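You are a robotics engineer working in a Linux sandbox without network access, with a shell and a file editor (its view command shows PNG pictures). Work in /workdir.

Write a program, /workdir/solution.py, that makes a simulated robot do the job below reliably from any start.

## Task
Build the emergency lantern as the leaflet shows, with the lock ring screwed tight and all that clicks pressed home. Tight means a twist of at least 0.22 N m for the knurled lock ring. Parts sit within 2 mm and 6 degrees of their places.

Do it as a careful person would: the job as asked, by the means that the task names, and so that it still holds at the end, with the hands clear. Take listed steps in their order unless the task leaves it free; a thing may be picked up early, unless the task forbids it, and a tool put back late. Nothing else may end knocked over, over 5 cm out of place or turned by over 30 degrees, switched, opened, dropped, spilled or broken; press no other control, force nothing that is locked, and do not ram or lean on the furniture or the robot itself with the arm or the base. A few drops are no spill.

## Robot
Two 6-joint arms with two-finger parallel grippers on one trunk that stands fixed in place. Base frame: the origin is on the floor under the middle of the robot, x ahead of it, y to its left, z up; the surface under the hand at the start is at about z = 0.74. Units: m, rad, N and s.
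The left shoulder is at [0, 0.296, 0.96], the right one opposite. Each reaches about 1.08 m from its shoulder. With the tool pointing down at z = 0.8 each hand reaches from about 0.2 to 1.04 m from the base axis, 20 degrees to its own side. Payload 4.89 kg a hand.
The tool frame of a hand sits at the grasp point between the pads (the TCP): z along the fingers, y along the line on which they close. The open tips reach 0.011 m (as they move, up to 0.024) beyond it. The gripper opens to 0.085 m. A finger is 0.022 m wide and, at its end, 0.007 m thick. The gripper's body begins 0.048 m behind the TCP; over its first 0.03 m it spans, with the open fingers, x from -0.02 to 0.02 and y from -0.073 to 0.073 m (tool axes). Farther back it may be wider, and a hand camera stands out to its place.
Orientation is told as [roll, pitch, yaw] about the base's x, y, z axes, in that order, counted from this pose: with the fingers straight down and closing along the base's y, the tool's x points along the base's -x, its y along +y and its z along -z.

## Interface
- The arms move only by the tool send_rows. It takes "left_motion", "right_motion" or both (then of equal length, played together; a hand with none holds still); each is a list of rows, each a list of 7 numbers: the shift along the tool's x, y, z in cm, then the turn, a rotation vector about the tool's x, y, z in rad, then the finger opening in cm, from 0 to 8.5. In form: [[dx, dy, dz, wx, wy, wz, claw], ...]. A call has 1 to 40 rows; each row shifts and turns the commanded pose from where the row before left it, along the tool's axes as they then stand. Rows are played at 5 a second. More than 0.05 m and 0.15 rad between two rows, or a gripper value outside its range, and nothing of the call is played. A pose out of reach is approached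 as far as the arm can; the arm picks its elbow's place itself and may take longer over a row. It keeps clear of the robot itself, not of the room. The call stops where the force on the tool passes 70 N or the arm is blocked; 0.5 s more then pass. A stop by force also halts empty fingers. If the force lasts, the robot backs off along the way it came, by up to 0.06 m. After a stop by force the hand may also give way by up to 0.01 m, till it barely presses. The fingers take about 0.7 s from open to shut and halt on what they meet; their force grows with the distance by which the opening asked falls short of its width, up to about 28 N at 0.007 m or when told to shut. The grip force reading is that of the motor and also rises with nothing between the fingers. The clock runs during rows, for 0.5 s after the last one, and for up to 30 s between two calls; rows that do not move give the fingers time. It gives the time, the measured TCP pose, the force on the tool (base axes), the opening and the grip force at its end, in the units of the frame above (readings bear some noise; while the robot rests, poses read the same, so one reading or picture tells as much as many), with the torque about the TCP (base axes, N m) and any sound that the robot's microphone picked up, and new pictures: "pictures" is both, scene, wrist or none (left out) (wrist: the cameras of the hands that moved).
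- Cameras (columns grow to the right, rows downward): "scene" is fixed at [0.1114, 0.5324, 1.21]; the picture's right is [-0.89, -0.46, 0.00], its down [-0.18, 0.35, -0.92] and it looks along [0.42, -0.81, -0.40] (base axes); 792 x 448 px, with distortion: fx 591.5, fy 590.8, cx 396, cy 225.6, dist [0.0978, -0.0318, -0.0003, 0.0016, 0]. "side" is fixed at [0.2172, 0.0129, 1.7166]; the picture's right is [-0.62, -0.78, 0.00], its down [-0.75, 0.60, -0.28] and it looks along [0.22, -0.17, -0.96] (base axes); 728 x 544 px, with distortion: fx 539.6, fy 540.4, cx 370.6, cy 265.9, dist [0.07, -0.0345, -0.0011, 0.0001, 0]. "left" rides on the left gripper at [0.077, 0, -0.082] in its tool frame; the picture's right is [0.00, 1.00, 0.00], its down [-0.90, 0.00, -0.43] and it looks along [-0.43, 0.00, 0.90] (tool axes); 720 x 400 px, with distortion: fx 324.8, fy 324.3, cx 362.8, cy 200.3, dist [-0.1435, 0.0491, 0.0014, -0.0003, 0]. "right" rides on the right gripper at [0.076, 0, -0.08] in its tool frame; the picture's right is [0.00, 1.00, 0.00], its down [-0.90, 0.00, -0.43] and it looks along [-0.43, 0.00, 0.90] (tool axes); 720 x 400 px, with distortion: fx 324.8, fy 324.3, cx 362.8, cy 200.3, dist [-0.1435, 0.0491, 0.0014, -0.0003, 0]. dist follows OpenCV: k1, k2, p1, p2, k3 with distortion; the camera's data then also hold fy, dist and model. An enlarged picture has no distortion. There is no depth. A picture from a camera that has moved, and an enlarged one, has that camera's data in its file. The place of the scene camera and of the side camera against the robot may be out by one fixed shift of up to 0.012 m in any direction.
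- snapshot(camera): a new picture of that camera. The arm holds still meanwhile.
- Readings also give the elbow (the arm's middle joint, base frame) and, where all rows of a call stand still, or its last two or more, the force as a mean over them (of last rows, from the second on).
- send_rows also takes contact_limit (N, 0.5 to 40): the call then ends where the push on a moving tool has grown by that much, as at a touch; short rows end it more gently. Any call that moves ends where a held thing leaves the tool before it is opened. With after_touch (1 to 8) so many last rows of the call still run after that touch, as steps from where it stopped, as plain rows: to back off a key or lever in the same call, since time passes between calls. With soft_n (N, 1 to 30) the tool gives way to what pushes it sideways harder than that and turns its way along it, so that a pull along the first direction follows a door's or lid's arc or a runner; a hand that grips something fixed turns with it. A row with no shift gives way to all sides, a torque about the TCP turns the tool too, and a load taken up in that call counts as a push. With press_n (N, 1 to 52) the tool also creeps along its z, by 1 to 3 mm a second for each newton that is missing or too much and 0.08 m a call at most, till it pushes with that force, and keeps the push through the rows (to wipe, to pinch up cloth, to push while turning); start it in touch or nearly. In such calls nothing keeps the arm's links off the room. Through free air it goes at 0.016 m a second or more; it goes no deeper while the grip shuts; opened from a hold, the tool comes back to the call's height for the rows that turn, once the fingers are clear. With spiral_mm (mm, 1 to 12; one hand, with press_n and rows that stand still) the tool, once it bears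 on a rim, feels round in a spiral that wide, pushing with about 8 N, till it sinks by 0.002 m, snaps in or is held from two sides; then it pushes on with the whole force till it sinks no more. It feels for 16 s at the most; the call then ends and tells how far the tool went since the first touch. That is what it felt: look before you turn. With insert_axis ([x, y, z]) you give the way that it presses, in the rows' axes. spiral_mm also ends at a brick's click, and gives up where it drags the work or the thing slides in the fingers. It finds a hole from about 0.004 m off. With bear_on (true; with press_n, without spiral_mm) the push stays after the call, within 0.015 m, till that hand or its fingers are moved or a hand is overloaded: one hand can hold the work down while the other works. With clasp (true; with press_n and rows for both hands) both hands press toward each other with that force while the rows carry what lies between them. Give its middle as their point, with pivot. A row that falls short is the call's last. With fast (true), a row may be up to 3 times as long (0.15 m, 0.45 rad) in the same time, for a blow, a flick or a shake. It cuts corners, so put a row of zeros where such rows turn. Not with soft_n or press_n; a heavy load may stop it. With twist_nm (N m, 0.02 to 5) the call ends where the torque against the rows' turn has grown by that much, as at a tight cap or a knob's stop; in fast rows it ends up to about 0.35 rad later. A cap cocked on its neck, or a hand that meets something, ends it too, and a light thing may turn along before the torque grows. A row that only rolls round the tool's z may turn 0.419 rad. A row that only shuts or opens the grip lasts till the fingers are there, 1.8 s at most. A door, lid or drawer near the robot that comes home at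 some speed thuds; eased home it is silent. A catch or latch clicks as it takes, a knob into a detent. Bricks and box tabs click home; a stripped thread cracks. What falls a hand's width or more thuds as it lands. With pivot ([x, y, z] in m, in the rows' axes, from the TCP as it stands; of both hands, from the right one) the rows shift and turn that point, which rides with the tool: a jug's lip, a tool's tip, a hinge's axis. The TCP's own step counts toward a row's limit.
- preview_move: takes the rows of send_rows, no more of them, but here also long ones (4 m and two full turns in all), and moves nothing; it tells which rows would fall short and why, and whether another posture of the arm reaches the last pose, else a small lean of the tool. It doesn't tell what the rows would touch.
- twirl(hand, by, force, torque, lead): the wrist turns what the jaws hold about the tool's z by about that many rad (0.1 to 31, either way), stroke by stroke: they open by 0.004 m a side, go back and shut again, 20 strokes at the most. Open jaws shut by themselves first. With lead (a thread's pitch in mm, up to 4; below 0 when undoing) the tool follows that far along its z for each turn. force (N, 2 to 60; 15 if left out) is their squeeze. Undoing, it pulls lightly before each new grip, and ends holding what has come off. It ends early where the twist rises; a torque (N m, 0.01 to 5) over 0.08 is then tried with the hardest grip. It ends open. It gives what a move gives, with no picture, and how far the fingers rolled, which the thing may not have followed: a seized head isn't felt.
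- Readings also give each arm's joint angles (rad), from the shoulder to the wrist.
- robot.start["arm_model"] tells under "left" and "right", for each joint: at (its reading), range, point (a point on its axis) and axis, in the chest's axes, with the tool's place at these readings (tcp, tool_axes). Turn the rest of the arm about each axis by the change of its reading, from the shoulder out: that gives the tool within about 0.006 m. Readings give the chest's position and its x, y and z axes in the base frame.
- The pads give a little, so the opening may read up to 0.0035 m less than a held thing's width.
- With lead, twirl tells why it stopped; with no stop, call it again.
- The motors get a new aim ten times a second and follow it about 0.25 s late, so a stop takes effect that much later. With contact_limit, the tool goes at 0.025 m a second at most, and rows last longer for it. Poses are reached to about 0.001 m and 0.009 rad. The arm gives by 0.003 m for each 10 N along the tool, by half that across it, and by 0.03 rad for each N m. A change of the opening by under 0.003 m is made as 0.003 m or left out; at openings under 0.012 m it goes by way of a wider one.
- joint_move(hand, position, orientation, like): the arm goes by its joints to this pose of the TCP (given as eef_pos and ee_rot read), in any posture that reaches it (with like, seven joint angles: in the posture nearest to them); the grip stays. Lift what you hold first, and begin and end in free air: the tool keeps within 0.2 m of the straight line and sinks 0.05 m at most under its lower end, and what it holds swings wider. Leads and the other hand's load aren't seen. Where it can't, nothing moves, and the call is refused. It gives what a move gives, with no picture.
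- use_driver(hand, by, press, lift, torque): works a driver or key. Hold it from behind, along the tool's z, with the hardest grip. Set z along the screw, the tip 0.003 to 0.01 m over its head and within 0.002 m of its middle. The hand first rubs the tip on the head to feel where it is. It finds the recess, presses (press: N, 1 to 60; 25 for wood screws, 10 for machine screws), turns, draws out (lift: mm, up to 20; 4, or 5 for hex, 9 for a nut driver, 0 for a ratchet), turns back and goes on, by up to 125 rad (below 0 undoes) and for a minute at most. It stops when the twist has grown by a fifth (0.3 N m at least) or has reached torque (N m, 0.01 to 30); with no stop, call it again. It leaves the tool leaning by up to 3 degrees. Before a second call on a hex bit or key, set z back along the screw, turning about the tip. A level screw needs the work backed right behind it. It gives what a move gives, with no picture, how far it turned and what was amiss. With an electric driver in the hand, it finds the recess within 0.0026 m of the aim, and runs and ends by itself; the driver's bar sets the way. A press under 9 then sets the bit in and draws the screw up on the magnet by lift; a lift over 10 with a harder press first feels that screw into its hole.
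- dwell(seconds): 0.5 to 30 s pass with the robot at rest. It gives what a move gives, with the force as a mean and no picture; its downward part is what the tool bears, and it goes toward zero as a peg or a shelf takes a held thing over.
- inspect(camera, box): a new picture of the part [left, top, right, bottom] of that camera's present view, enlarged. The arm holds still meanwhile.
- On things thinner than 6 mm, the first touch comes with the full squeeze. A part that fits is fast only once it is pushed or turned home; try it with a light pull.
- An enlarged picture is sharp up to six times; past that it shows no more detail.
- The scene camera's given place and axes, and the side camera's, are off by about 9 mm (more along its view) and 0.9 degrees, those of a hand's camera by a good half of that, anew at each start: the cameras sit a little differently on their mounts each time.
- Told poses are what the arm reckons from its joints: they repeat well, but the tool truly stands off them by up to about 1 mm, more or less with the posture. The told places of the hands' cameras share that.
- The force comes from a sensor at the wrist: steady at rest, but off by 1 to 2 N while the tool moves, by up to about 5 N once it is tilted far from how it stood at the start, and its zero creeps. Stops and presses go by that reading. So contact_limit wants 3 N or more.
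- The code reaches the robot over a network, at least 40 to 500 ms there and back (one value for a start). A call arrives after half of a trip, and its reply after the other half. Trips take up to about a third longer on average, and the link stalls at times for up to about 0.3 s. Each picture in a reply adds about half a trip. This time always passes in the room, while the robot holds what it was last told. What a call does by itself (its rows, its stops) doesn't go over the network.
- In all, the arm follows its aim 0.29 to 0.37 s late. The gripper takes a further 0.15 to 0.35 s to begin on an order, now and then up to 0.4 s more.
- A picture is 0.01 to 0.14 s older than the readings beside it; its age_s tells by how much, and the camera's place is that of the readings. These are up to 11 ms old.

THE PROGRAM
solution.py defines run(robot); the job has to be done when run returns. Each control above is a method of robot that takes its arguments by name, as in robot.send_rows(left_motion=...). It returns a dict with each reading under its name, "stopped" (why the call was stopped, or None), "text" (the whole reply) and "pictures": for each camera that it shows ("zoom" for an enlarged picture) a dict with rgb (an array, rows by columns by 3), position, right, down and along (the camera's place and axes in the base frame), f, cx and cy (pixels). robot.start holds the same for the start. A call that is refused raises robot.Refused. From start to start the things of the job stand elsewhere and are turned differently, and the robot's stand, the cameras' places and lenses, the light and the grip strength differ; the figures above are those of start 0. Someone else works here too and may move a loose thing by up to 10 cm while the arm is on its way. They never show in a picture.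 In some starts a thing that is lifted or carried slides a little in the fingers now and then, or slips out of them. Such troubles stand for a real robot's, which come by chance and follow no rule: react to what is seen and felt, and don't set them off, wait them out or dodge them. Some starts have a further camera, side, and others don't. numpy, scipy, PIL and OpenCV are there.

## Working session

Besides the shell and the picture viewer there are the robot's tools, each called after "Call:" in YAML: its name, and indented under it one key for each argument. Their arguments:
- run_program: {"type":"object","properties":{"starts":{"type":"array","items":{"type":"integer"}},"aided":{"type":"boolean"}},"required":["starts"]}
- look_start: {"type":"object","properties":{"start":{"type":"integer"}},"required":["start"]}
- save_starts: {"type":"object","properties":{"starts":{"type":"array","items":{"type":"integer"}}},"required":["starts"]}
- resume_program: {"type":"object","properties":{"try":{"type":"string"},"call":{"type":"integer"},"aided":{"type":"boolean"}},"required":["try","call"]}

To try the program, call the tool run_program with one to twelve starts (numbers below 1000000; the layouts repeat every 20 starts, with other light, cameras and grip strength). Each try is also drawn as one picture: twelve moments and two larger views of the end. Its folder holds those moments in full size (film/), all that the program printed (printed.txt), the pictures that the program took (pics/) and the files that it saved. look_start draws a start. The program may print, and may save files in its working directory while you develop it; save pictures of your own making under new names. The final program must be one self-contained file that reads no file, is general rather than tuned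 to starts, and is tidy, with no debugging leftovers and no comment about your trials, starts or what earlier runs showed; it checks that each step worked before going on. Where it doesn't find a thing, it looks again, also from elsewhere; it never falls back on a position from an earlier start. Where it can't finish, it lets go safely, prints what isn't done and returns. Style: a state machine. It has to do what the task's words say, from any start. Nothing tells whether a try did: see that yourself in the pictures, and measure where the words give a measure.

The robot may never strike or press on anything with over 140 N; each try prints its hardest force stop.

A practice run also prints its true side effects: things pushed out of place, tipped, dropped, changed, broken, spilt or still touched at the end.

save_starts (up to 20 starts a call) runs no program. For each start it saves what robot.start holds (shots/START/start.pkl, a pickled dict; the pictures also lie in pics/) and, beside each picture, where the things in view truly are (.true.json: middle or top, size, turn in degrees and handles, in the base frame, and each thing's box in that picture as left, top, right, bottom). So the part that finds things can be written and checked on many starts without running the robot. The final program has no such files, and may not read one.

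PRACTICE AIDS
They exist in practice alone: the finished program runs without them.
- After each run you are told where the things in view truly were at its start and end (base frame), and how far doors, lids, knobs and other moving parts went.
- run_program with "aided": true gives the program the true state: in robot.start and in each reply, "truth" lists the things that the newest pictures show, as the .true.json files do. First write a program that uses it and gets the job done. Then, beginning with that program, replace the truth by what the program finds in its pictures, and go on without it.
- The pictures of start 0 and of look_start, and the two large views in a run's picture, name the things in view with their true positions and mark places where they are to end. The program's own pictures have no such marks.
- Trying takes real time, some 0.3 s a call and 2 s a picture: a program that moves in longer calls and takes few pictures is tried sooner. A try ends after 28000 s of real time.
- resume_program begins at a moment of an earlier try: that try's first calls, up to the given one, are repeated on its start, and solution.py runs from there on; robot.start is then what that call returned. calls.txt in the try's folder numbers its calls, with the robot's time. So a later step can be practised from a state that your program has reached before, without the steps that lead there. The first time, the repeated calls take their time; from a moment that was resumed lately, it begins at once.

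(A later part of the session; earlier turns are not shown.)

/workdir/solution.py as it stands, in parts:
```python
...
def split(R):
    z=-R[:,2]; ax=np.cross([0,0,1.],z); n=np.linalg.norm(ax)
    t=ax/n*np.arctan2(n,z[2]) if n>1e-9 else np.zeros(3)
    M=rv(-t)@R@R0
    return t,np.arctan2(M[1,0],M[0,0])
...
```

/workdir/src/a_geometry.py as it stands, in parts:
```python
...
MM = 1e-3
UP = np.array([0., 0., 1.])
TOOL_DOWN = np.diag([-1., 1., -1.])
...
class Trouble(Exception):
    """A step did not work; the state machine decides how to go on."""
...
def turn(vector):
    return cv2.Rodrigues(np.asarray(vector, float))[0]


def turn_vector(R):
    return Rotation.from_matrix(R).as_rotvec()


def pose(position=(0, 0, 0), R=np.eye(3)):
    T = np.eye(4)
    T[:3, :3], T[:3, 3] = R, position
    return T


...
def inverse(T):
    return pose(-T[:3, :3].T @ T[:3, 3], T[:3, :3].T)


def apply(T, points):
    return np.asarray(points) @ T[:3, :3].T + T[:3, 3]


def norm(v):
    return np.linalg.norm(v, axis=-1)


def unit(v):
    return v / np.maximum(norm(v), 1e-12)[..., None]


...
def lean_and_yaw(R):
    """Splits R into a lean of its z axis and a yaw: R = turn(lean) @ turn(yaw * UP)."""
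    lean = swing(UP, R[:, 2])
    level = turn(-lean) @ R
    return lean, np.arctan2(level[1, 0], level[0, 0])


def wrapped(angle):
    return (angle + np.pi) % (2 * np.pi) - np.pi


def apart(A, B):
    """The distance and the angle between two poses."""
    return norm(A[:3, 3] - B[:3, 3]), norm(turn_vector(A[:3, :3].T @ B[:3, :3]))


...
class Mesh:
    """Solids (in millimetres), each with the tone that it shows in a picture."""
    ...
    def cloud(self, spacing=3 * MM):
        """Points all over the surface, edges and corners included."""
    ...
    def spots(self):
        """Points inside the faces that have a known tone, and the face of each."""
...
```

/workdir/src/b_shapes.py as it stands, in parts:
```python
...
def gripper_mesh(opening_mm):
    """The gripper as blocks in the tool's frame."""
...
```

```bash
cd /workdir; cat > src/d_arm.py <<'E'
# ---------------------------------------------------------------- arms

WIDE_OPEN = 85 * MM
NOMINAL_MOUNT = pose([0.0768, 0, -0.081], turn([0, -0.4467, 0]) @ turn([0, 0, np.pi / 2]))


class Link:
    """The connection to the robot; it keeps the newest reply."""

    def __init__(self, robot):
        self.robot, self.reply = robot, robot.start

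    def call(self, control, **arguments):
        try:
            self.reply = {**self.reply, **getattr(self.robot, control)(**arguments)}
        except self.robot.Refused as refusal:
            raise Trouble(f'{control} was refused: {refusal}') from refusal
        return self.reply


class Arm:
    UPPER, FORE, OFFSET, WRIST, HAND = 0.425, 0.392, 0.134, 0.1, 0.142

    def __init__(self, link, name):
        start = link.robot.start
        model = start['arm_model'][name]
        self.link, self.name, self.side = link, name, 1 if name == 'left' else -1
        self.base = np.add(start['chest position'], model['point'][0])
        self.limits = np.delete(np.array(model['range']), 2, 0) + [0.15, -0.15]
        self.lens = start['pictures'][name]
        self.mount = NOMINAL_MOUNT
        self.opening = WIDE_OPEN

    def reading(self, key):
        return np.array(self.link.reply[f'{self.name}_{key}'])

    @property
    def tool(self):
        return pose(self.reading('eef_pos'), Rotation.from_euler('xyz', self.reading('ee_rot')).as_matrix() @ TOOL_DOWN)

    @property
    def width(self):
        return float(self.reading('width'))

    def posture(self, tools):
        """For tool poses (..., 4, 4): the joint angles, whether they are in range, and points along the links."""
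        x, z = tools[..., :3, 0], tools[..., :3, 2]
        flange = tools[..., :3, 3] - self.HAND * z
        out = flange - self.base
        radius = np.maximum(norm(out[..., :2]), 1.01 * self.OFFSET)
        heading = np.arctan2(out[..., 1], out[..., 0]) + self.side * np.arcsin(self.OFFSET / radius)
        ahead = np.stack([np.cos(heading), np.sin(heading), 0 * heading], -1)
        left = np.cross(UP, ahead)
        wrist_axis = unit(np.cross(z, left))
        wrist = flange - self.WRIST * wrist_axis
        reach, height = ((wrist - self.base) * ahead).sum(-1), wrist[..., 2] - self.base[2]
        elbow = np.arccos(np.clip((reach ** 2 + height ** 2 - self.UPPER ** 2 - self.FORE ** 2)
                                  / (2 * self.UPPER * self.FORE), -1, 1))
        shoulder = np.arctan2(reach, height) - np.arctan2(self.FORE * np.sin(elbow), self.UPPER + self.FORE * np.cos(elbow))
        pitch = shoulder + elbow + np.arctan2(wrist_axis[..., 2], (wrist_axis * ahead).sum(-1))
        bend = np.arccos(np.clip(-self.side * (z * left).sum(-1), -1, 1))
        roll = self.side * np.arctan2((np.cross(wrist_axis, x) * z).sum(-1), -(wrist_axis * x).sum(-1))
        angles = np.stack([-self.side * heading, shoulder, elbow, pitch, bend, roll], -1)
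        fine = ((angles > self.limits[:, 0]) & (angles < self.limits[:, 1])).all(-1) & (elbow > 0.3) & (abs(bend - np.pi / 2) < 1.1)
        outward = self.side * left
        joint = self.base + self.UPPER * (np.sin(shoulder)[..., None] * ahead + np.cos(shoulder)[..., None] * UP)
        housing = wrist + self.OFFSET * outward
        links = [joint + 0.015 * outward, (joint + housing) / 2, housing + 0.015 * outward, (housing + wrist) / 2,
                 wrist - 0.012 * wrist_axis, (wrist + flange) / 2, flange - 0.05 * z, flange - 0.11 * z]
        return angles, fine, np.stack(links, -2)

    def line(self, start, goal, step=0.045, angle=0.14):
        """Poses from start (left out) to goal, turning the way round that the last joint allows."""
        (lean_a, yaw_a), (lean_b, yaw_b) = (lean_and_yaw(T[:3, :3] @ TOOL_DOWN) for T in (start, goal))
        change = np.diff(self.posture(np.array([start, goal]))[0], axis=0)[0]
        by_joints = self.side * (change[5] - change[0])
        yaw = by_joints + wrapped(yaw_b - yaw_a - by_joints)
        shift = goal[:3, 3] - start[:3, 3]
        count = int(np.ceil(max(norm(shift) / step, (norm(lean_b - lean_a) + abs(yaw)) / angle, 1e-6)))
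        shares = (np.r_[0.5:count, count] if count > 2 else np.arange(1, count + 1)) / count
        return [pose(start[:3, 3] + s * shift, turn(lean_a + s * (lean_b - lean_a)) @ turn([0, 0, yaw_a + s * yaw]) @ TOOL_DOWN)
                for s in shares]

    def send(self, rows, **options):
        """Plays rows of (shift, turn) with the present opening; returns why they were stopped, if they were."""
        rows = [[*(100 * float(v) for v in row[:3]), *map(float, row[3:]), 100 * self.opening] for row in rows]
        for k in range(0, len(rows), 40):
            if self.link.call('send_rows', **{f'{self.name}_motion': rows[k:k + 40]}, **options)['stopped']:
                break
        return self.link.reply['stopped']

    def follow(self, poses, settle=0, **options):
        steps = [inverse(a) @ b for a, b in zip([self.tool] + poses, poses)]
        return self.send([[*T[:3, 3], *turn_vector(T[:3, :3])] for T in steps] + [np.zeros(6)] * settle, **options)

    def glide(self, *goals, step=0.045, settle=2):
        """Moves through free air along straight lines."""
        poses = []
        for goal in goals:
            poses += self.line(poses[-1] if poses else self.tool, goal, step)
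        stopped = self.follow(poses, settle)
        if stopped:
            raise Trouble(stopped)

    def set_opening(self, opening):
        self.opening = float(np.clip(opening, 0, WIDE_OPEN))
        return self.send([np.zeros(6)] * 2)

    def picture(self, centre=None, size=None, box=None):
        """An enlarged picture about `size` high round a point, or of a box of the plain picture."""
        lens = self.lens
        if box is None:
            point = apply(inverse(self.tool @ self.mount), centre)
            depth = max(point[2], 0.05)
            middle = cv2.projectPoints(np.array([[*point[:2], depth]]), np.zeros(3), np.zeros(3),
                                       np.array([[lens['f'], 0, lens['cx']], [0, lens['f'], lens['cy']], [0, 0, 1]]),
                                       np.array(lens['dist']))[0].ravel()
            whole = np.array(lens['rgb'].shape[1::-1])
            half = whole / 2 * np.clip(size * lens['f'] / depth / whole[1], 1 / 6, 1)
            middle = np.clip(middle, half, whole - half)
            box = [*(middle - half), *(middle + half)]
        for _ in range(3):
            before = self.tool
            shot = self.link.call('inspect', camera=self.name, box=[int(round(v)) for v in box])['pictures']['zoom']
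            distance, angle = apart(before, self.tool)
            if distance < 0.25 * MM and angle < 0.0021:
                break
        return View(shot['rgb'], shot['f'], (shot['cx'], shot['cy']), self.tool, self.mount, self.width)


E
cat > /tmp/view_stub.py <<'E'
class View:
    def __init__(s,rgb,f,c,tool,mount,width): s.d=dict(rgb=rgb,f=f,c=c,tool=tool,width=width)
E
cat > dev/e3.py <<'E'
import pickle
def run(robot):
    link=Link(robot); A={n:Arm(link,n) for n in('left','right')}; log=[]; truth={t['name']:t for t in robot.start['truth']}
    def pic(a,tag,*k,**kw):
        v=a.picture(*k,**kw); log.append(dict(v.d,h=a.name,tag=tag))
        for t in link.reply.get('truth',[]): truth[t['name']]=t
    down=lambda p,yaw=0:pose(p,turn([0,0,yaw])@TOOL_DOWN)
    for a in A.values():
        q=a.posture(a.tool)[0]; print(a.name,q.round(3),a.reading('joint angles'))
    for a,y in((A['left'],.1),(A['right'],-.33)):
        a.glide(down([.46,y,1.13]))
        pic(a,'pads',box=[170,190,570,400]); pic(a,'pad',box=[110,220,340,400]); pic(a,'pad',box=[400,220,630,400]); pic(a,'whole',box=[0,0,720,400])
    A['left'].glide(down([.35,.4,1.05])); A['right'].glide(down([.36,-.33,1.1]))
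    B=np.array(truth['lantern deck']['centre'])*[1,1,0]+[-.055,0,.75]
    def scan(a,C,yaws,tag):
        for yaw in yaws:
            d=np.array([np.cos(yaw),np.sin(yaw),0])
            a.glide(down(C-d*(.17-.077)+[0,0,.33-.081],yaw))
            for s in(-.095,.085): pic(a,tag,C+d*s,.23)
    scan(A['right'],B,(0,-1.57),'right'); scan(A['right'],B+[0,.217,0],(-.6,1.0),'gap')
    A['right'].glide(down([.36,-.33,1.1]))
    scan(A['left'],B+[0,.434,0],(0,1.57),'left')
    print(A['left'].posture(A['left'].tool)[0].round(3),A['left'].reading('joint angles'),len(truth),link.reply['clock'])
    pickle.dump((log,truth),open('log.pkl','wb'))
E
cat src/a_geometry.py src/b_shapes.py /tmp/view_stub.py src/d_arm.py dev/e3.py > solution.py; python -c "
import solution as s, numpy as np,time
print(s.NOMINAL_MOUNT.round(3))
t=time.time()
for n in 'chassis battery card relay shell deck diode reflector dome ring fuse knob handle pads'.split():
    m=s.Mesh(getattr(s,n+'_shape')()); print(n,len(m.triangles),len(m.edges),len(m.cloud()),len(m.spots[0]))
print(time.time()-t,len(s.gripper_mesh(50).triangles))
"
```

```text
[[ 0.    -0.902 -0.432  0.077]
 [ 1.     0.     0.     0.   ]
 [ 0.    -0.432  0.902 -0.081]
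 [ 0.     0.     0.     1.   ]]
chassis 352 280 10832 360
battery 32 24 1553 360
card 224 168 964 360
relay 112 84 898 360
shell 288 196 5726 360
deck 760 630 7290 360
diode 368 296 1164 360
reflector 320 256 1136 0
dome 640 576 1978 360
ring 448 352 1024 360
fuse 64 48 464 360
knob 144 120 242 360
handle 64 48 3504 360
pads 224 168 2008 0
0.2289412021636963 264
```

Call:
run_program:
  starts: [100,101,102,103]
  aided: true

```text
start 100: the program ran to its end; ended at 37 s after 31 calls; force stops 0; side effects: none; picture: runs/006_start100/film.png
truly, at the start (base frame, m): lantern chassis middle [0.57, -0.201, 0.755], turned -88.0 degrees; blue battery block middle [0.595, 0.147, 0.763], turned -125.0 degrees; red driver card middle [0.513, -0.017, 0.767], turned -93.0 degrees; rocker switch panel middle [0.421, 0.076, 0.762], turned 109.0 degrees; charging jack panel middle [0.552, -0.002, 0.762], turned 76.0 degrees; finned diode block middle [0.387, -0.311, 0.759], turned 83.0 degrees; lamp reflector middle [0.459, -0.339, 0.755], turned 170.0 degrees; white diffuser dome middle [0.416, -0.402, 0.773], turned 16.0 degrees; lantern relay middle [0.42, -0.076, 0.758], turned 83.0 degrees; slotted lantern shell middle [0.628, 0.07, 0.775], turned 178.0 degrees; lantern deck middle [0.56, -0.407, 0.762], turned -90.0 degrees; knurled lock ring middle [0.505, -0.533, 0.751], turned 135.0 degrees; orange dimmer knob middle [0.398, -0.54, 0.747], turned 25.0 degrees; yellow lantern fuse middle [0.584, -0.515, 0.75], turned -76.0 degrees; lantern handle middle [0.625, -0.407, 0.794], turned -90.0 degrees; lantern body parts board middle [0.528, 0.028, 0.75], turned -93.0 degrees
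truly, at the end (base frame, m): lantern chassis middle [0.57, -0.201, 0.755], turned -88.0 degrees; blue battery block middle [0.595, 0.147, 0.763], turned -125.0 degrees; red driver card middle [0.513, -0.017, 0.767], turned -93.0 degrees; rocker switch panel middle [0.421, 0.076, 0.762], turned 109.0 degrees; charging jack panel middle [0.552, -0.002, 0.762], turned 76.0 degrees; finned diode block middle [0.387, -0.311, 0.759], turned 83.0 degrees; lamp reflector middle [0.459, -0.339, 0.755], turned 170.0 degrees; white diffuser dome middle [0.416, -0.402, 0.773], turned 16.0 degrees; lantern relay middle [0.42, -0.076, 0.758], turned 83.0 degrees; slotted lantern shell middle [0.628, 0.07, 0.775], turned 178.0 degrees; lantern deck middle [0.56, -0.407, 0.762], turned -90.0 degrees; knurled lock ring middle [0.505, -0.533, 0.751], turned 135.0 degrees; orange dimmer knob middle [0.398, -0.54, 0.747], turned 25.0 degrees; yellow lantern fuse middle [0.584, -0.515, 0.75], turned -76.0 degrees; lantern handle middle [0.625, -0.407, 0.794], turned -90.0 degrees; lantern body parts board middle [0.528, 0.028, 0.75], turned -93.0 degrees
left [0.387 0.604 1.455 2.061 1.572 0.387] [0.387 0.517 0.    1.323 1.84  1.571 0.389]
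right [-0.402 -0.277  2.513  2.236  1.571 -0.402] [-0.403 -0.443  0.     2.318  1.874  1.571 -0.403]
[0.623 0.498 1.582 2.076 1.565 2.19 ] [0.621 0.408 0.    1.442 1.847 1.566 2.189] 17 36.2

start 101: the program ran to its end; ended at 35 s after 31 calls; force stops 0; side effects: none; picture: runs/006_start101/film.png
truly, at the start (base frame, m): lantern chassis middle [0.609, -0.173, 0.755], turned 168.0 degrees; blue battery block middle [0.689, 0.165, 0.764], turned -122.0 degrees; red driver card middle [0.59, 0.032, 0.767], turned -94.0 degrees; rocker switch panel middle [0.56, 0.098, 0.762], turned -135.0 degrees; charging jack panel middle [0.576, 0.152, 0.762], turned -79.0 degrees; finned diode block middle [0.481, -0.293, 0.759], turned -135.0 degrees; lamp reflector middle [0.553, -0.287, 0.755], turned 41.0 degrees; white diffuser dome middle [0.57, -0.349, 0.773], turned -90.0 degrees; lantern relay middle [0.459, 0.027, 0.756], turned -28.0 degrees; slotted lantern shell middle [0.695, 0.047, 0.775], turned 140.0 degrees; lantern deck middle [0.66, -0.357, 0.762], turned -90.0 degrees; knurled lock ring middle [0.623, -0.479, 0.751], turned 70.0 degrees; orange dimmer knob middle [0.554, -0.408, 0.753], turned 179.0 degrees; yellow lantern fuse middle [0.548, -0.518, 0.744], turned 130.0 degrees; lantern handle middle [0.725, -0.357, 0.794], turned -90.0 degrees; lantern lamp parts board middle [0.605, -0.357, 0.75], turned -90.0 degrees
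truly, at the end (base frame, m): lantern chassis middle [0.609, -0.173, 0.755], turned 168.0 degrees; blue battery block middle [0.689, 0.165, 0.764], turned -122.0 degrees; red driver card middle [0.59, 0.032, 0.767], turned -94.0 degrees; rocker switch panel middle [0.56, 0.098, 0.762], turned -135.0 degrees; charging jack panel middle [0.576, 0.152, 0.762], turned -79.0 degrees; finned diode block middle [0.481, -0.293, 0.759], turned -135.0 degrees; lamp reflector middle [0.553, -0.287, 0.755], turned 41.0 degrees; white diffuser dome middle [0.57, -0.349, 0.773], turned -90.0 degrees; lantern relay middle [0.459, 0.027, 0.756], turned -28.0 degrees; slotted lantern shell middle [0.695, 0.047, 0.775], turned 140.0 degrees; lantern deck middle [0.66, -0.357, 0.762], turned -90.0 degrees; knurled lock ring middle [0.623, -0.479, 0.751], turned 70.0 degrees; orange dimmer knob middle [0.554, -0.408, 0.753], turned 179.0 degrees; yellow lantern fuse middle [0.548, -0.518, 0.744], turned 130.0 degrees; lantern handle middle [0.725, -0.357, 0.794], turned -90.0 degrees; lantern body parts board middle [0.606, 0.076, 0.75], turned -94.0 degrees
left [0.338 0.247 1.714 1.961 1.571 0.338] [0.337 0.185 0.    1.525 1.712 1.571 0.337]
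right [-0.094  0.141  2.104  2.245  1.571 -0.096] [-0.094  0.007  0.     1.953  1.96   1.571 -0.096]
[0.481 0.583 1.448 2.03  1.571 2.05 ] [0.48  0.501 0.    1.306 1.805 1.571 2.051] 17 34.5

start 102: the program ran to its end; ended at 35 s after 31 calls; force stops 0; side effects: none; picture: runs/006_start102/film.png
truly, at the start (base frame, m): lantern chassis middle [0.719, -0.234, 0.755], turned -35.0 degrees; blue battery block middle [0.628, 0.044, 0.764], turned 162.0 degrees; red driver card middle [0.649, -0.061, 0.767], turned -90.0 degrees; rocker switch panel middle [0.568, 0.049, 0.762], turned -90.0 degrees; charging jack panel middle [0.609, -0.01, 0.762], turned 65.0 degrees; finned diode block middle [0.529, -0.353, 0.759], turned -147.0 degrees; lamp reflector middle [0.784, -0.34, 0.754], turned 122.0 degrees; white diffuser dome middle [0.739, -0.571, 0.773], turned -12.0 degrees; lantern relay middle [0.528, -0.014, 0.758], turned 109.0 degrees; slotted lantern shell middle [0.742, -0.048, 0.775], turned -13.0 degrees; lantern deck middle [0.71, -0.457, 0.762], turned -90.0 degrees; knurled lock ring middle [0.638, -0.408, 0.752], turned 0.0 degrees; orange dimmer knob middle [0.647, -0.497, 0.753], turned -58.0 degrees; yellow lantern fuse middle [0.563, -0.581, 0.749], turned -90.0 degrees; lantern handle middle [0.775, -0.457, 0.794], turned -90.0 degrees; lantern body parts board middle [0.662, -0.016, 0.75], turned -90.0 degrees
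truly, at the end (base frame, m): lantern chassis middle [0.719, -0.234, 0.755], turned -35.0 degrees; blue battery block middle [0.628, 0.044, 0.764], turned 162.0 degrees; red driver card middle [0.649, -0.061, 0.767], turned -90.0 degrees; rocker switch panel middle [0.568, 0.049, 0.762], turned -90.0 degrees; charging jack panel middle [0.609, -0.01, 0.762], turned 65.0 degrees; finned diode block middle [0.529, -0.353, 0.759], turned -147.0 degrees; lamp reflector middle [0.784, -0.34, 0.754], turned 122.0 degrees; white diffuser dome middle [0.739, -0.571, 0.773], turned -12.0 degrees; lantern relay middle [0.528, -0.014, 0.758], turned 109.0 degrees; slotted lantern shell middle [0.742, -0.048, 0.775], turned -13.0 degrees; lantern deck middle [0.71, -0.457, 0.762], turned -90.0 degrees; knurled lock ring middle [0.638, -0.408, 0.752], turned 0.0 degrees; orange dimmer knob middle [0.647, -0.497, 0.753], turned -58.0 degrees; yellow lantern fuse middle [0.563, -0.581, 0.749], turned -90.0 degrees; lantern handle middle [0.775, -0.457, 0.794], turned -90.0 degrees; lantern body parts board middle [0.662, -0.016, 0.75], turned -90.0 degrees
left [0.461 0.404 1.586 1.988 1.57  0.461] [0.463 0.335 0.    1.415 1.751 1.571 0.463]
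right [-0.301  0.218  1.776  1.994  1.573 -0.301] [-0.302  0.148  0.     1.592  1.742  1.573 -0.3  ]
[0.566 0.826 1.022 1.85  1.577 2.14 ] [0.567 0.778 0.    0.848 1.627 1.576 2.142] 17 34.4

start 103: the program ran to its end; ended at 44 s after 31 calls; force stops 0; side effects: none; picture: runs/006_start103/film.png
truly, at the start (base frame, m): lantern chassis middle [0.546, -0.246, 0.755], turned -95.0 degrees; blue battery block middle [0.445, -0.02, 0.764], turned -96.0 degrees; red driver card middle [0.492, -0.068, 0.767], turned -90.0 degrees; rocker switch panel middle [0.434, 0.078, 0.762], turned 108.0 degrees; charging jack panel middle [0.547, -0.057, 0.762], turned 170.0 degrees; finned diode block middle [0.363, -0.38, 0.757], turned -90.0 degrees; lamp reflector middle [0.47, -0.377, 0.755], turned -90.0 degrees; white diffuser dome middle [0.483, -0.447, 0.773], turned -176.0 degrees; lantern relay middle [0.367, -0.142, 0.757], turned -70.0 degrees; slotted lantern shell middle [0.617, -0.08, 0.775], turned -83.0 degrees; lantern deck middle [0.56, -0.457, 0.762], turned -90.0 degrees; knurled lock ring middle [0.516, -0.595, 0.75], turned 169.0 degrees; orange dimmer knob middle [0.44, -0.52, 0.753], turned 85.0 degrees; yellow lantern fuse middle [0.427, -0.449, 0.75], turned -158.0 degrees; lantern handle middle [0.625, -0.457, 0.794], turned -90.0 degrees; lantern lamp parts board middle [0.505, -0.457, 0.75], turned -90.0 degrees
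truly, at the end (base frame, m): lantern chassis middle [0.546, -0.246, 0.755], turned -95.0 degrees; blue battery block middle [0.445, -0.02, 0.764], turned -96.0 degrees; red driver card middle [0.492, -0.068, 0.767], turned -90.0 degrees; rocker switch panel middle [0.434, 0.078, 0.762], turned 108.0 degrees; charging jack panel middle [0.547, -0.057, 0.762], turned 170.0 degrees; finned diode block middle [0.363, -0.38, 0.757], turned -90.0 degrees; lamp reflector middle [0.47, -0.377, 0.755], turned -90.0 degrees; white diffuser dome middle [0.483, -0.447, 0.773], turned -176.0 degrees; lantern relay middle [0.367, -0.142, 0.757], turned -70.0 degrees; slotted lantern shell middle [0.617, -0.08, 0.775], turned -83.0 degrees; lantern deck middle [0.56, -0.457, 0.762], turned -90.0 degrees; knurled lock ring middle [0.516, -0.595, 0.75], turned 169.0 degrees; orange dimmer knob middle [0.44, -0.52, 0.753], turned 85.0 degrees; yellow lantern fuse middle [0.427, -0.449, 0.75], turned -158.0 degrees; lantern handle middle [0.625, -0.457, 0.794], turned -90.0 degrees; lantern body parts board middle [0.505, -0.023, 0.75], turned -90.0 degrees
left [0.475 0.394 1.525 1.92  1.571 0.475] [0.476 0.34  0.    1.337 1.679 1.571 0.476]
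right [-0.502 -0.162  2.349  2.186  1.574 -0.502] [-0.503 -0.295  0.     2.161  1.864  1.573 -0.501]
[0.683 0.578 1.453 2.027 1.568 2.25 ] [0.682 0.497 0.    1.309 1.803 1.569 2.251] 17 43.0
```

```bash
ls /workdir/runs
```

```text
002_start0
003_start0
004_start0
005_start3
006_start100
006_start101
006_start102
006_start103
```

```bash
cd /workdir; python - <<'E'
s=open('src/d_arm.py').read()
s=s.replace("0.134, 0.1, 0.142","0.134, 0.1, 0.242").replace("flange - 0.05 * z, flange - 0.11 * z]","flange - 0.012 * z, flange + 0.06 * z]").replace('flange','centre')
open('src/d_arm.py','w').write(s)
import pickle,cv2,numpy as np
L,T=pickle.load(open('runs/006_start102/log.pkl','rb'))
ims=[cv2.resize(e['rgb'][::-1,::-1,::-1],(480,266),interpolation=cv2.INTER_AREA) for e in L]
print([(e['tag'],e['rgb'].shape,e['f']) for e in L])
cv2.imwrite('/tmp/a.png',np.vstack([np.hstack(ims[k:k+4]) for k in range(0,20,4)]))
E
```

```text
[('pads', (399, 720, 3), 533.1), ('pad', (399, 720, 3), 641.8), ('pad', (399, 720, 3), 639.8), ('whole', (399, 720, 3), 290.8), ('pads', (399, 720, 3), 533.1), ('pad', (399, 720, 3), 641.8), ('pad', (399, 720, 3), 639.8), ('whole', (399, 720, 3), 290.8), ('right', (399, 720, 3), 521.0), ('right', (399, 720, 3), 662.9), ('right', (399, 720, 3), 523.0), ('right', (399, 720, 3), 663.2), ('gap', (399, 720, 3), 523.0), ('gap', (399, 720, 3), 662.6), ('gap', (399, 720, 3), 522.8), ('gap', (399, 720, 3), 662.9), ('left', (399, 720, 3), 521.8), ('left', (399, 720, 3), 662.5), ('left', (399, 720, 3), 521.6), ('left', (399, 720, 3), 663.5)]
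```

View /tmp/a.png

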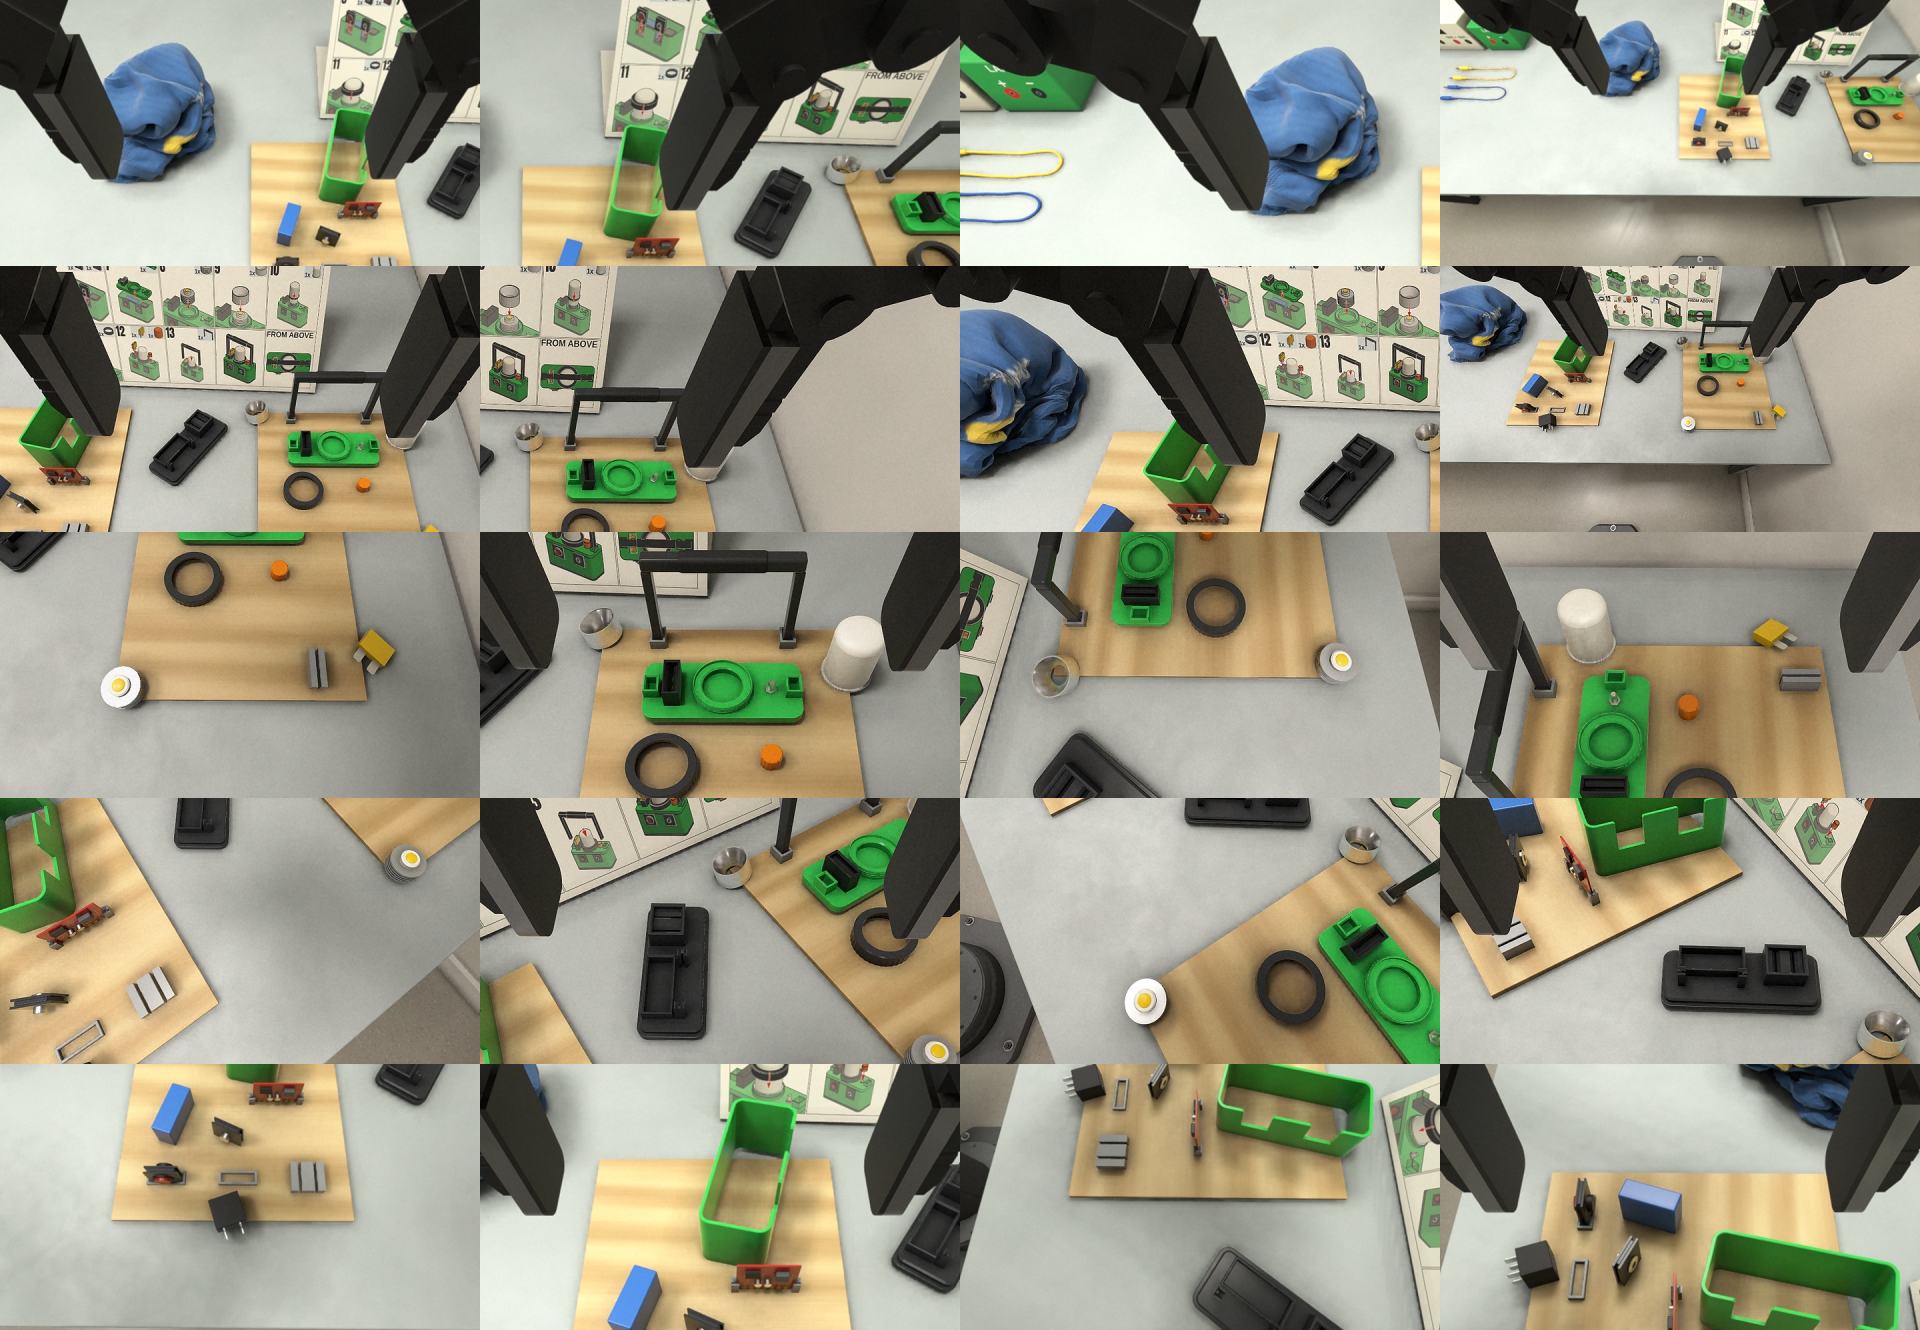

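```bash
cd /workdir; sed -i "/q=a.posture/d;/for a in A.values():/d;s/^    print(A.*$//" dev/e3.py; cat src/a_geometry.py src/b_shapes.py /tmp/view_stub.py src/d_arm.py dev/e3.py > solution.py; python -c "import solution"
```

```text
(no output)
```

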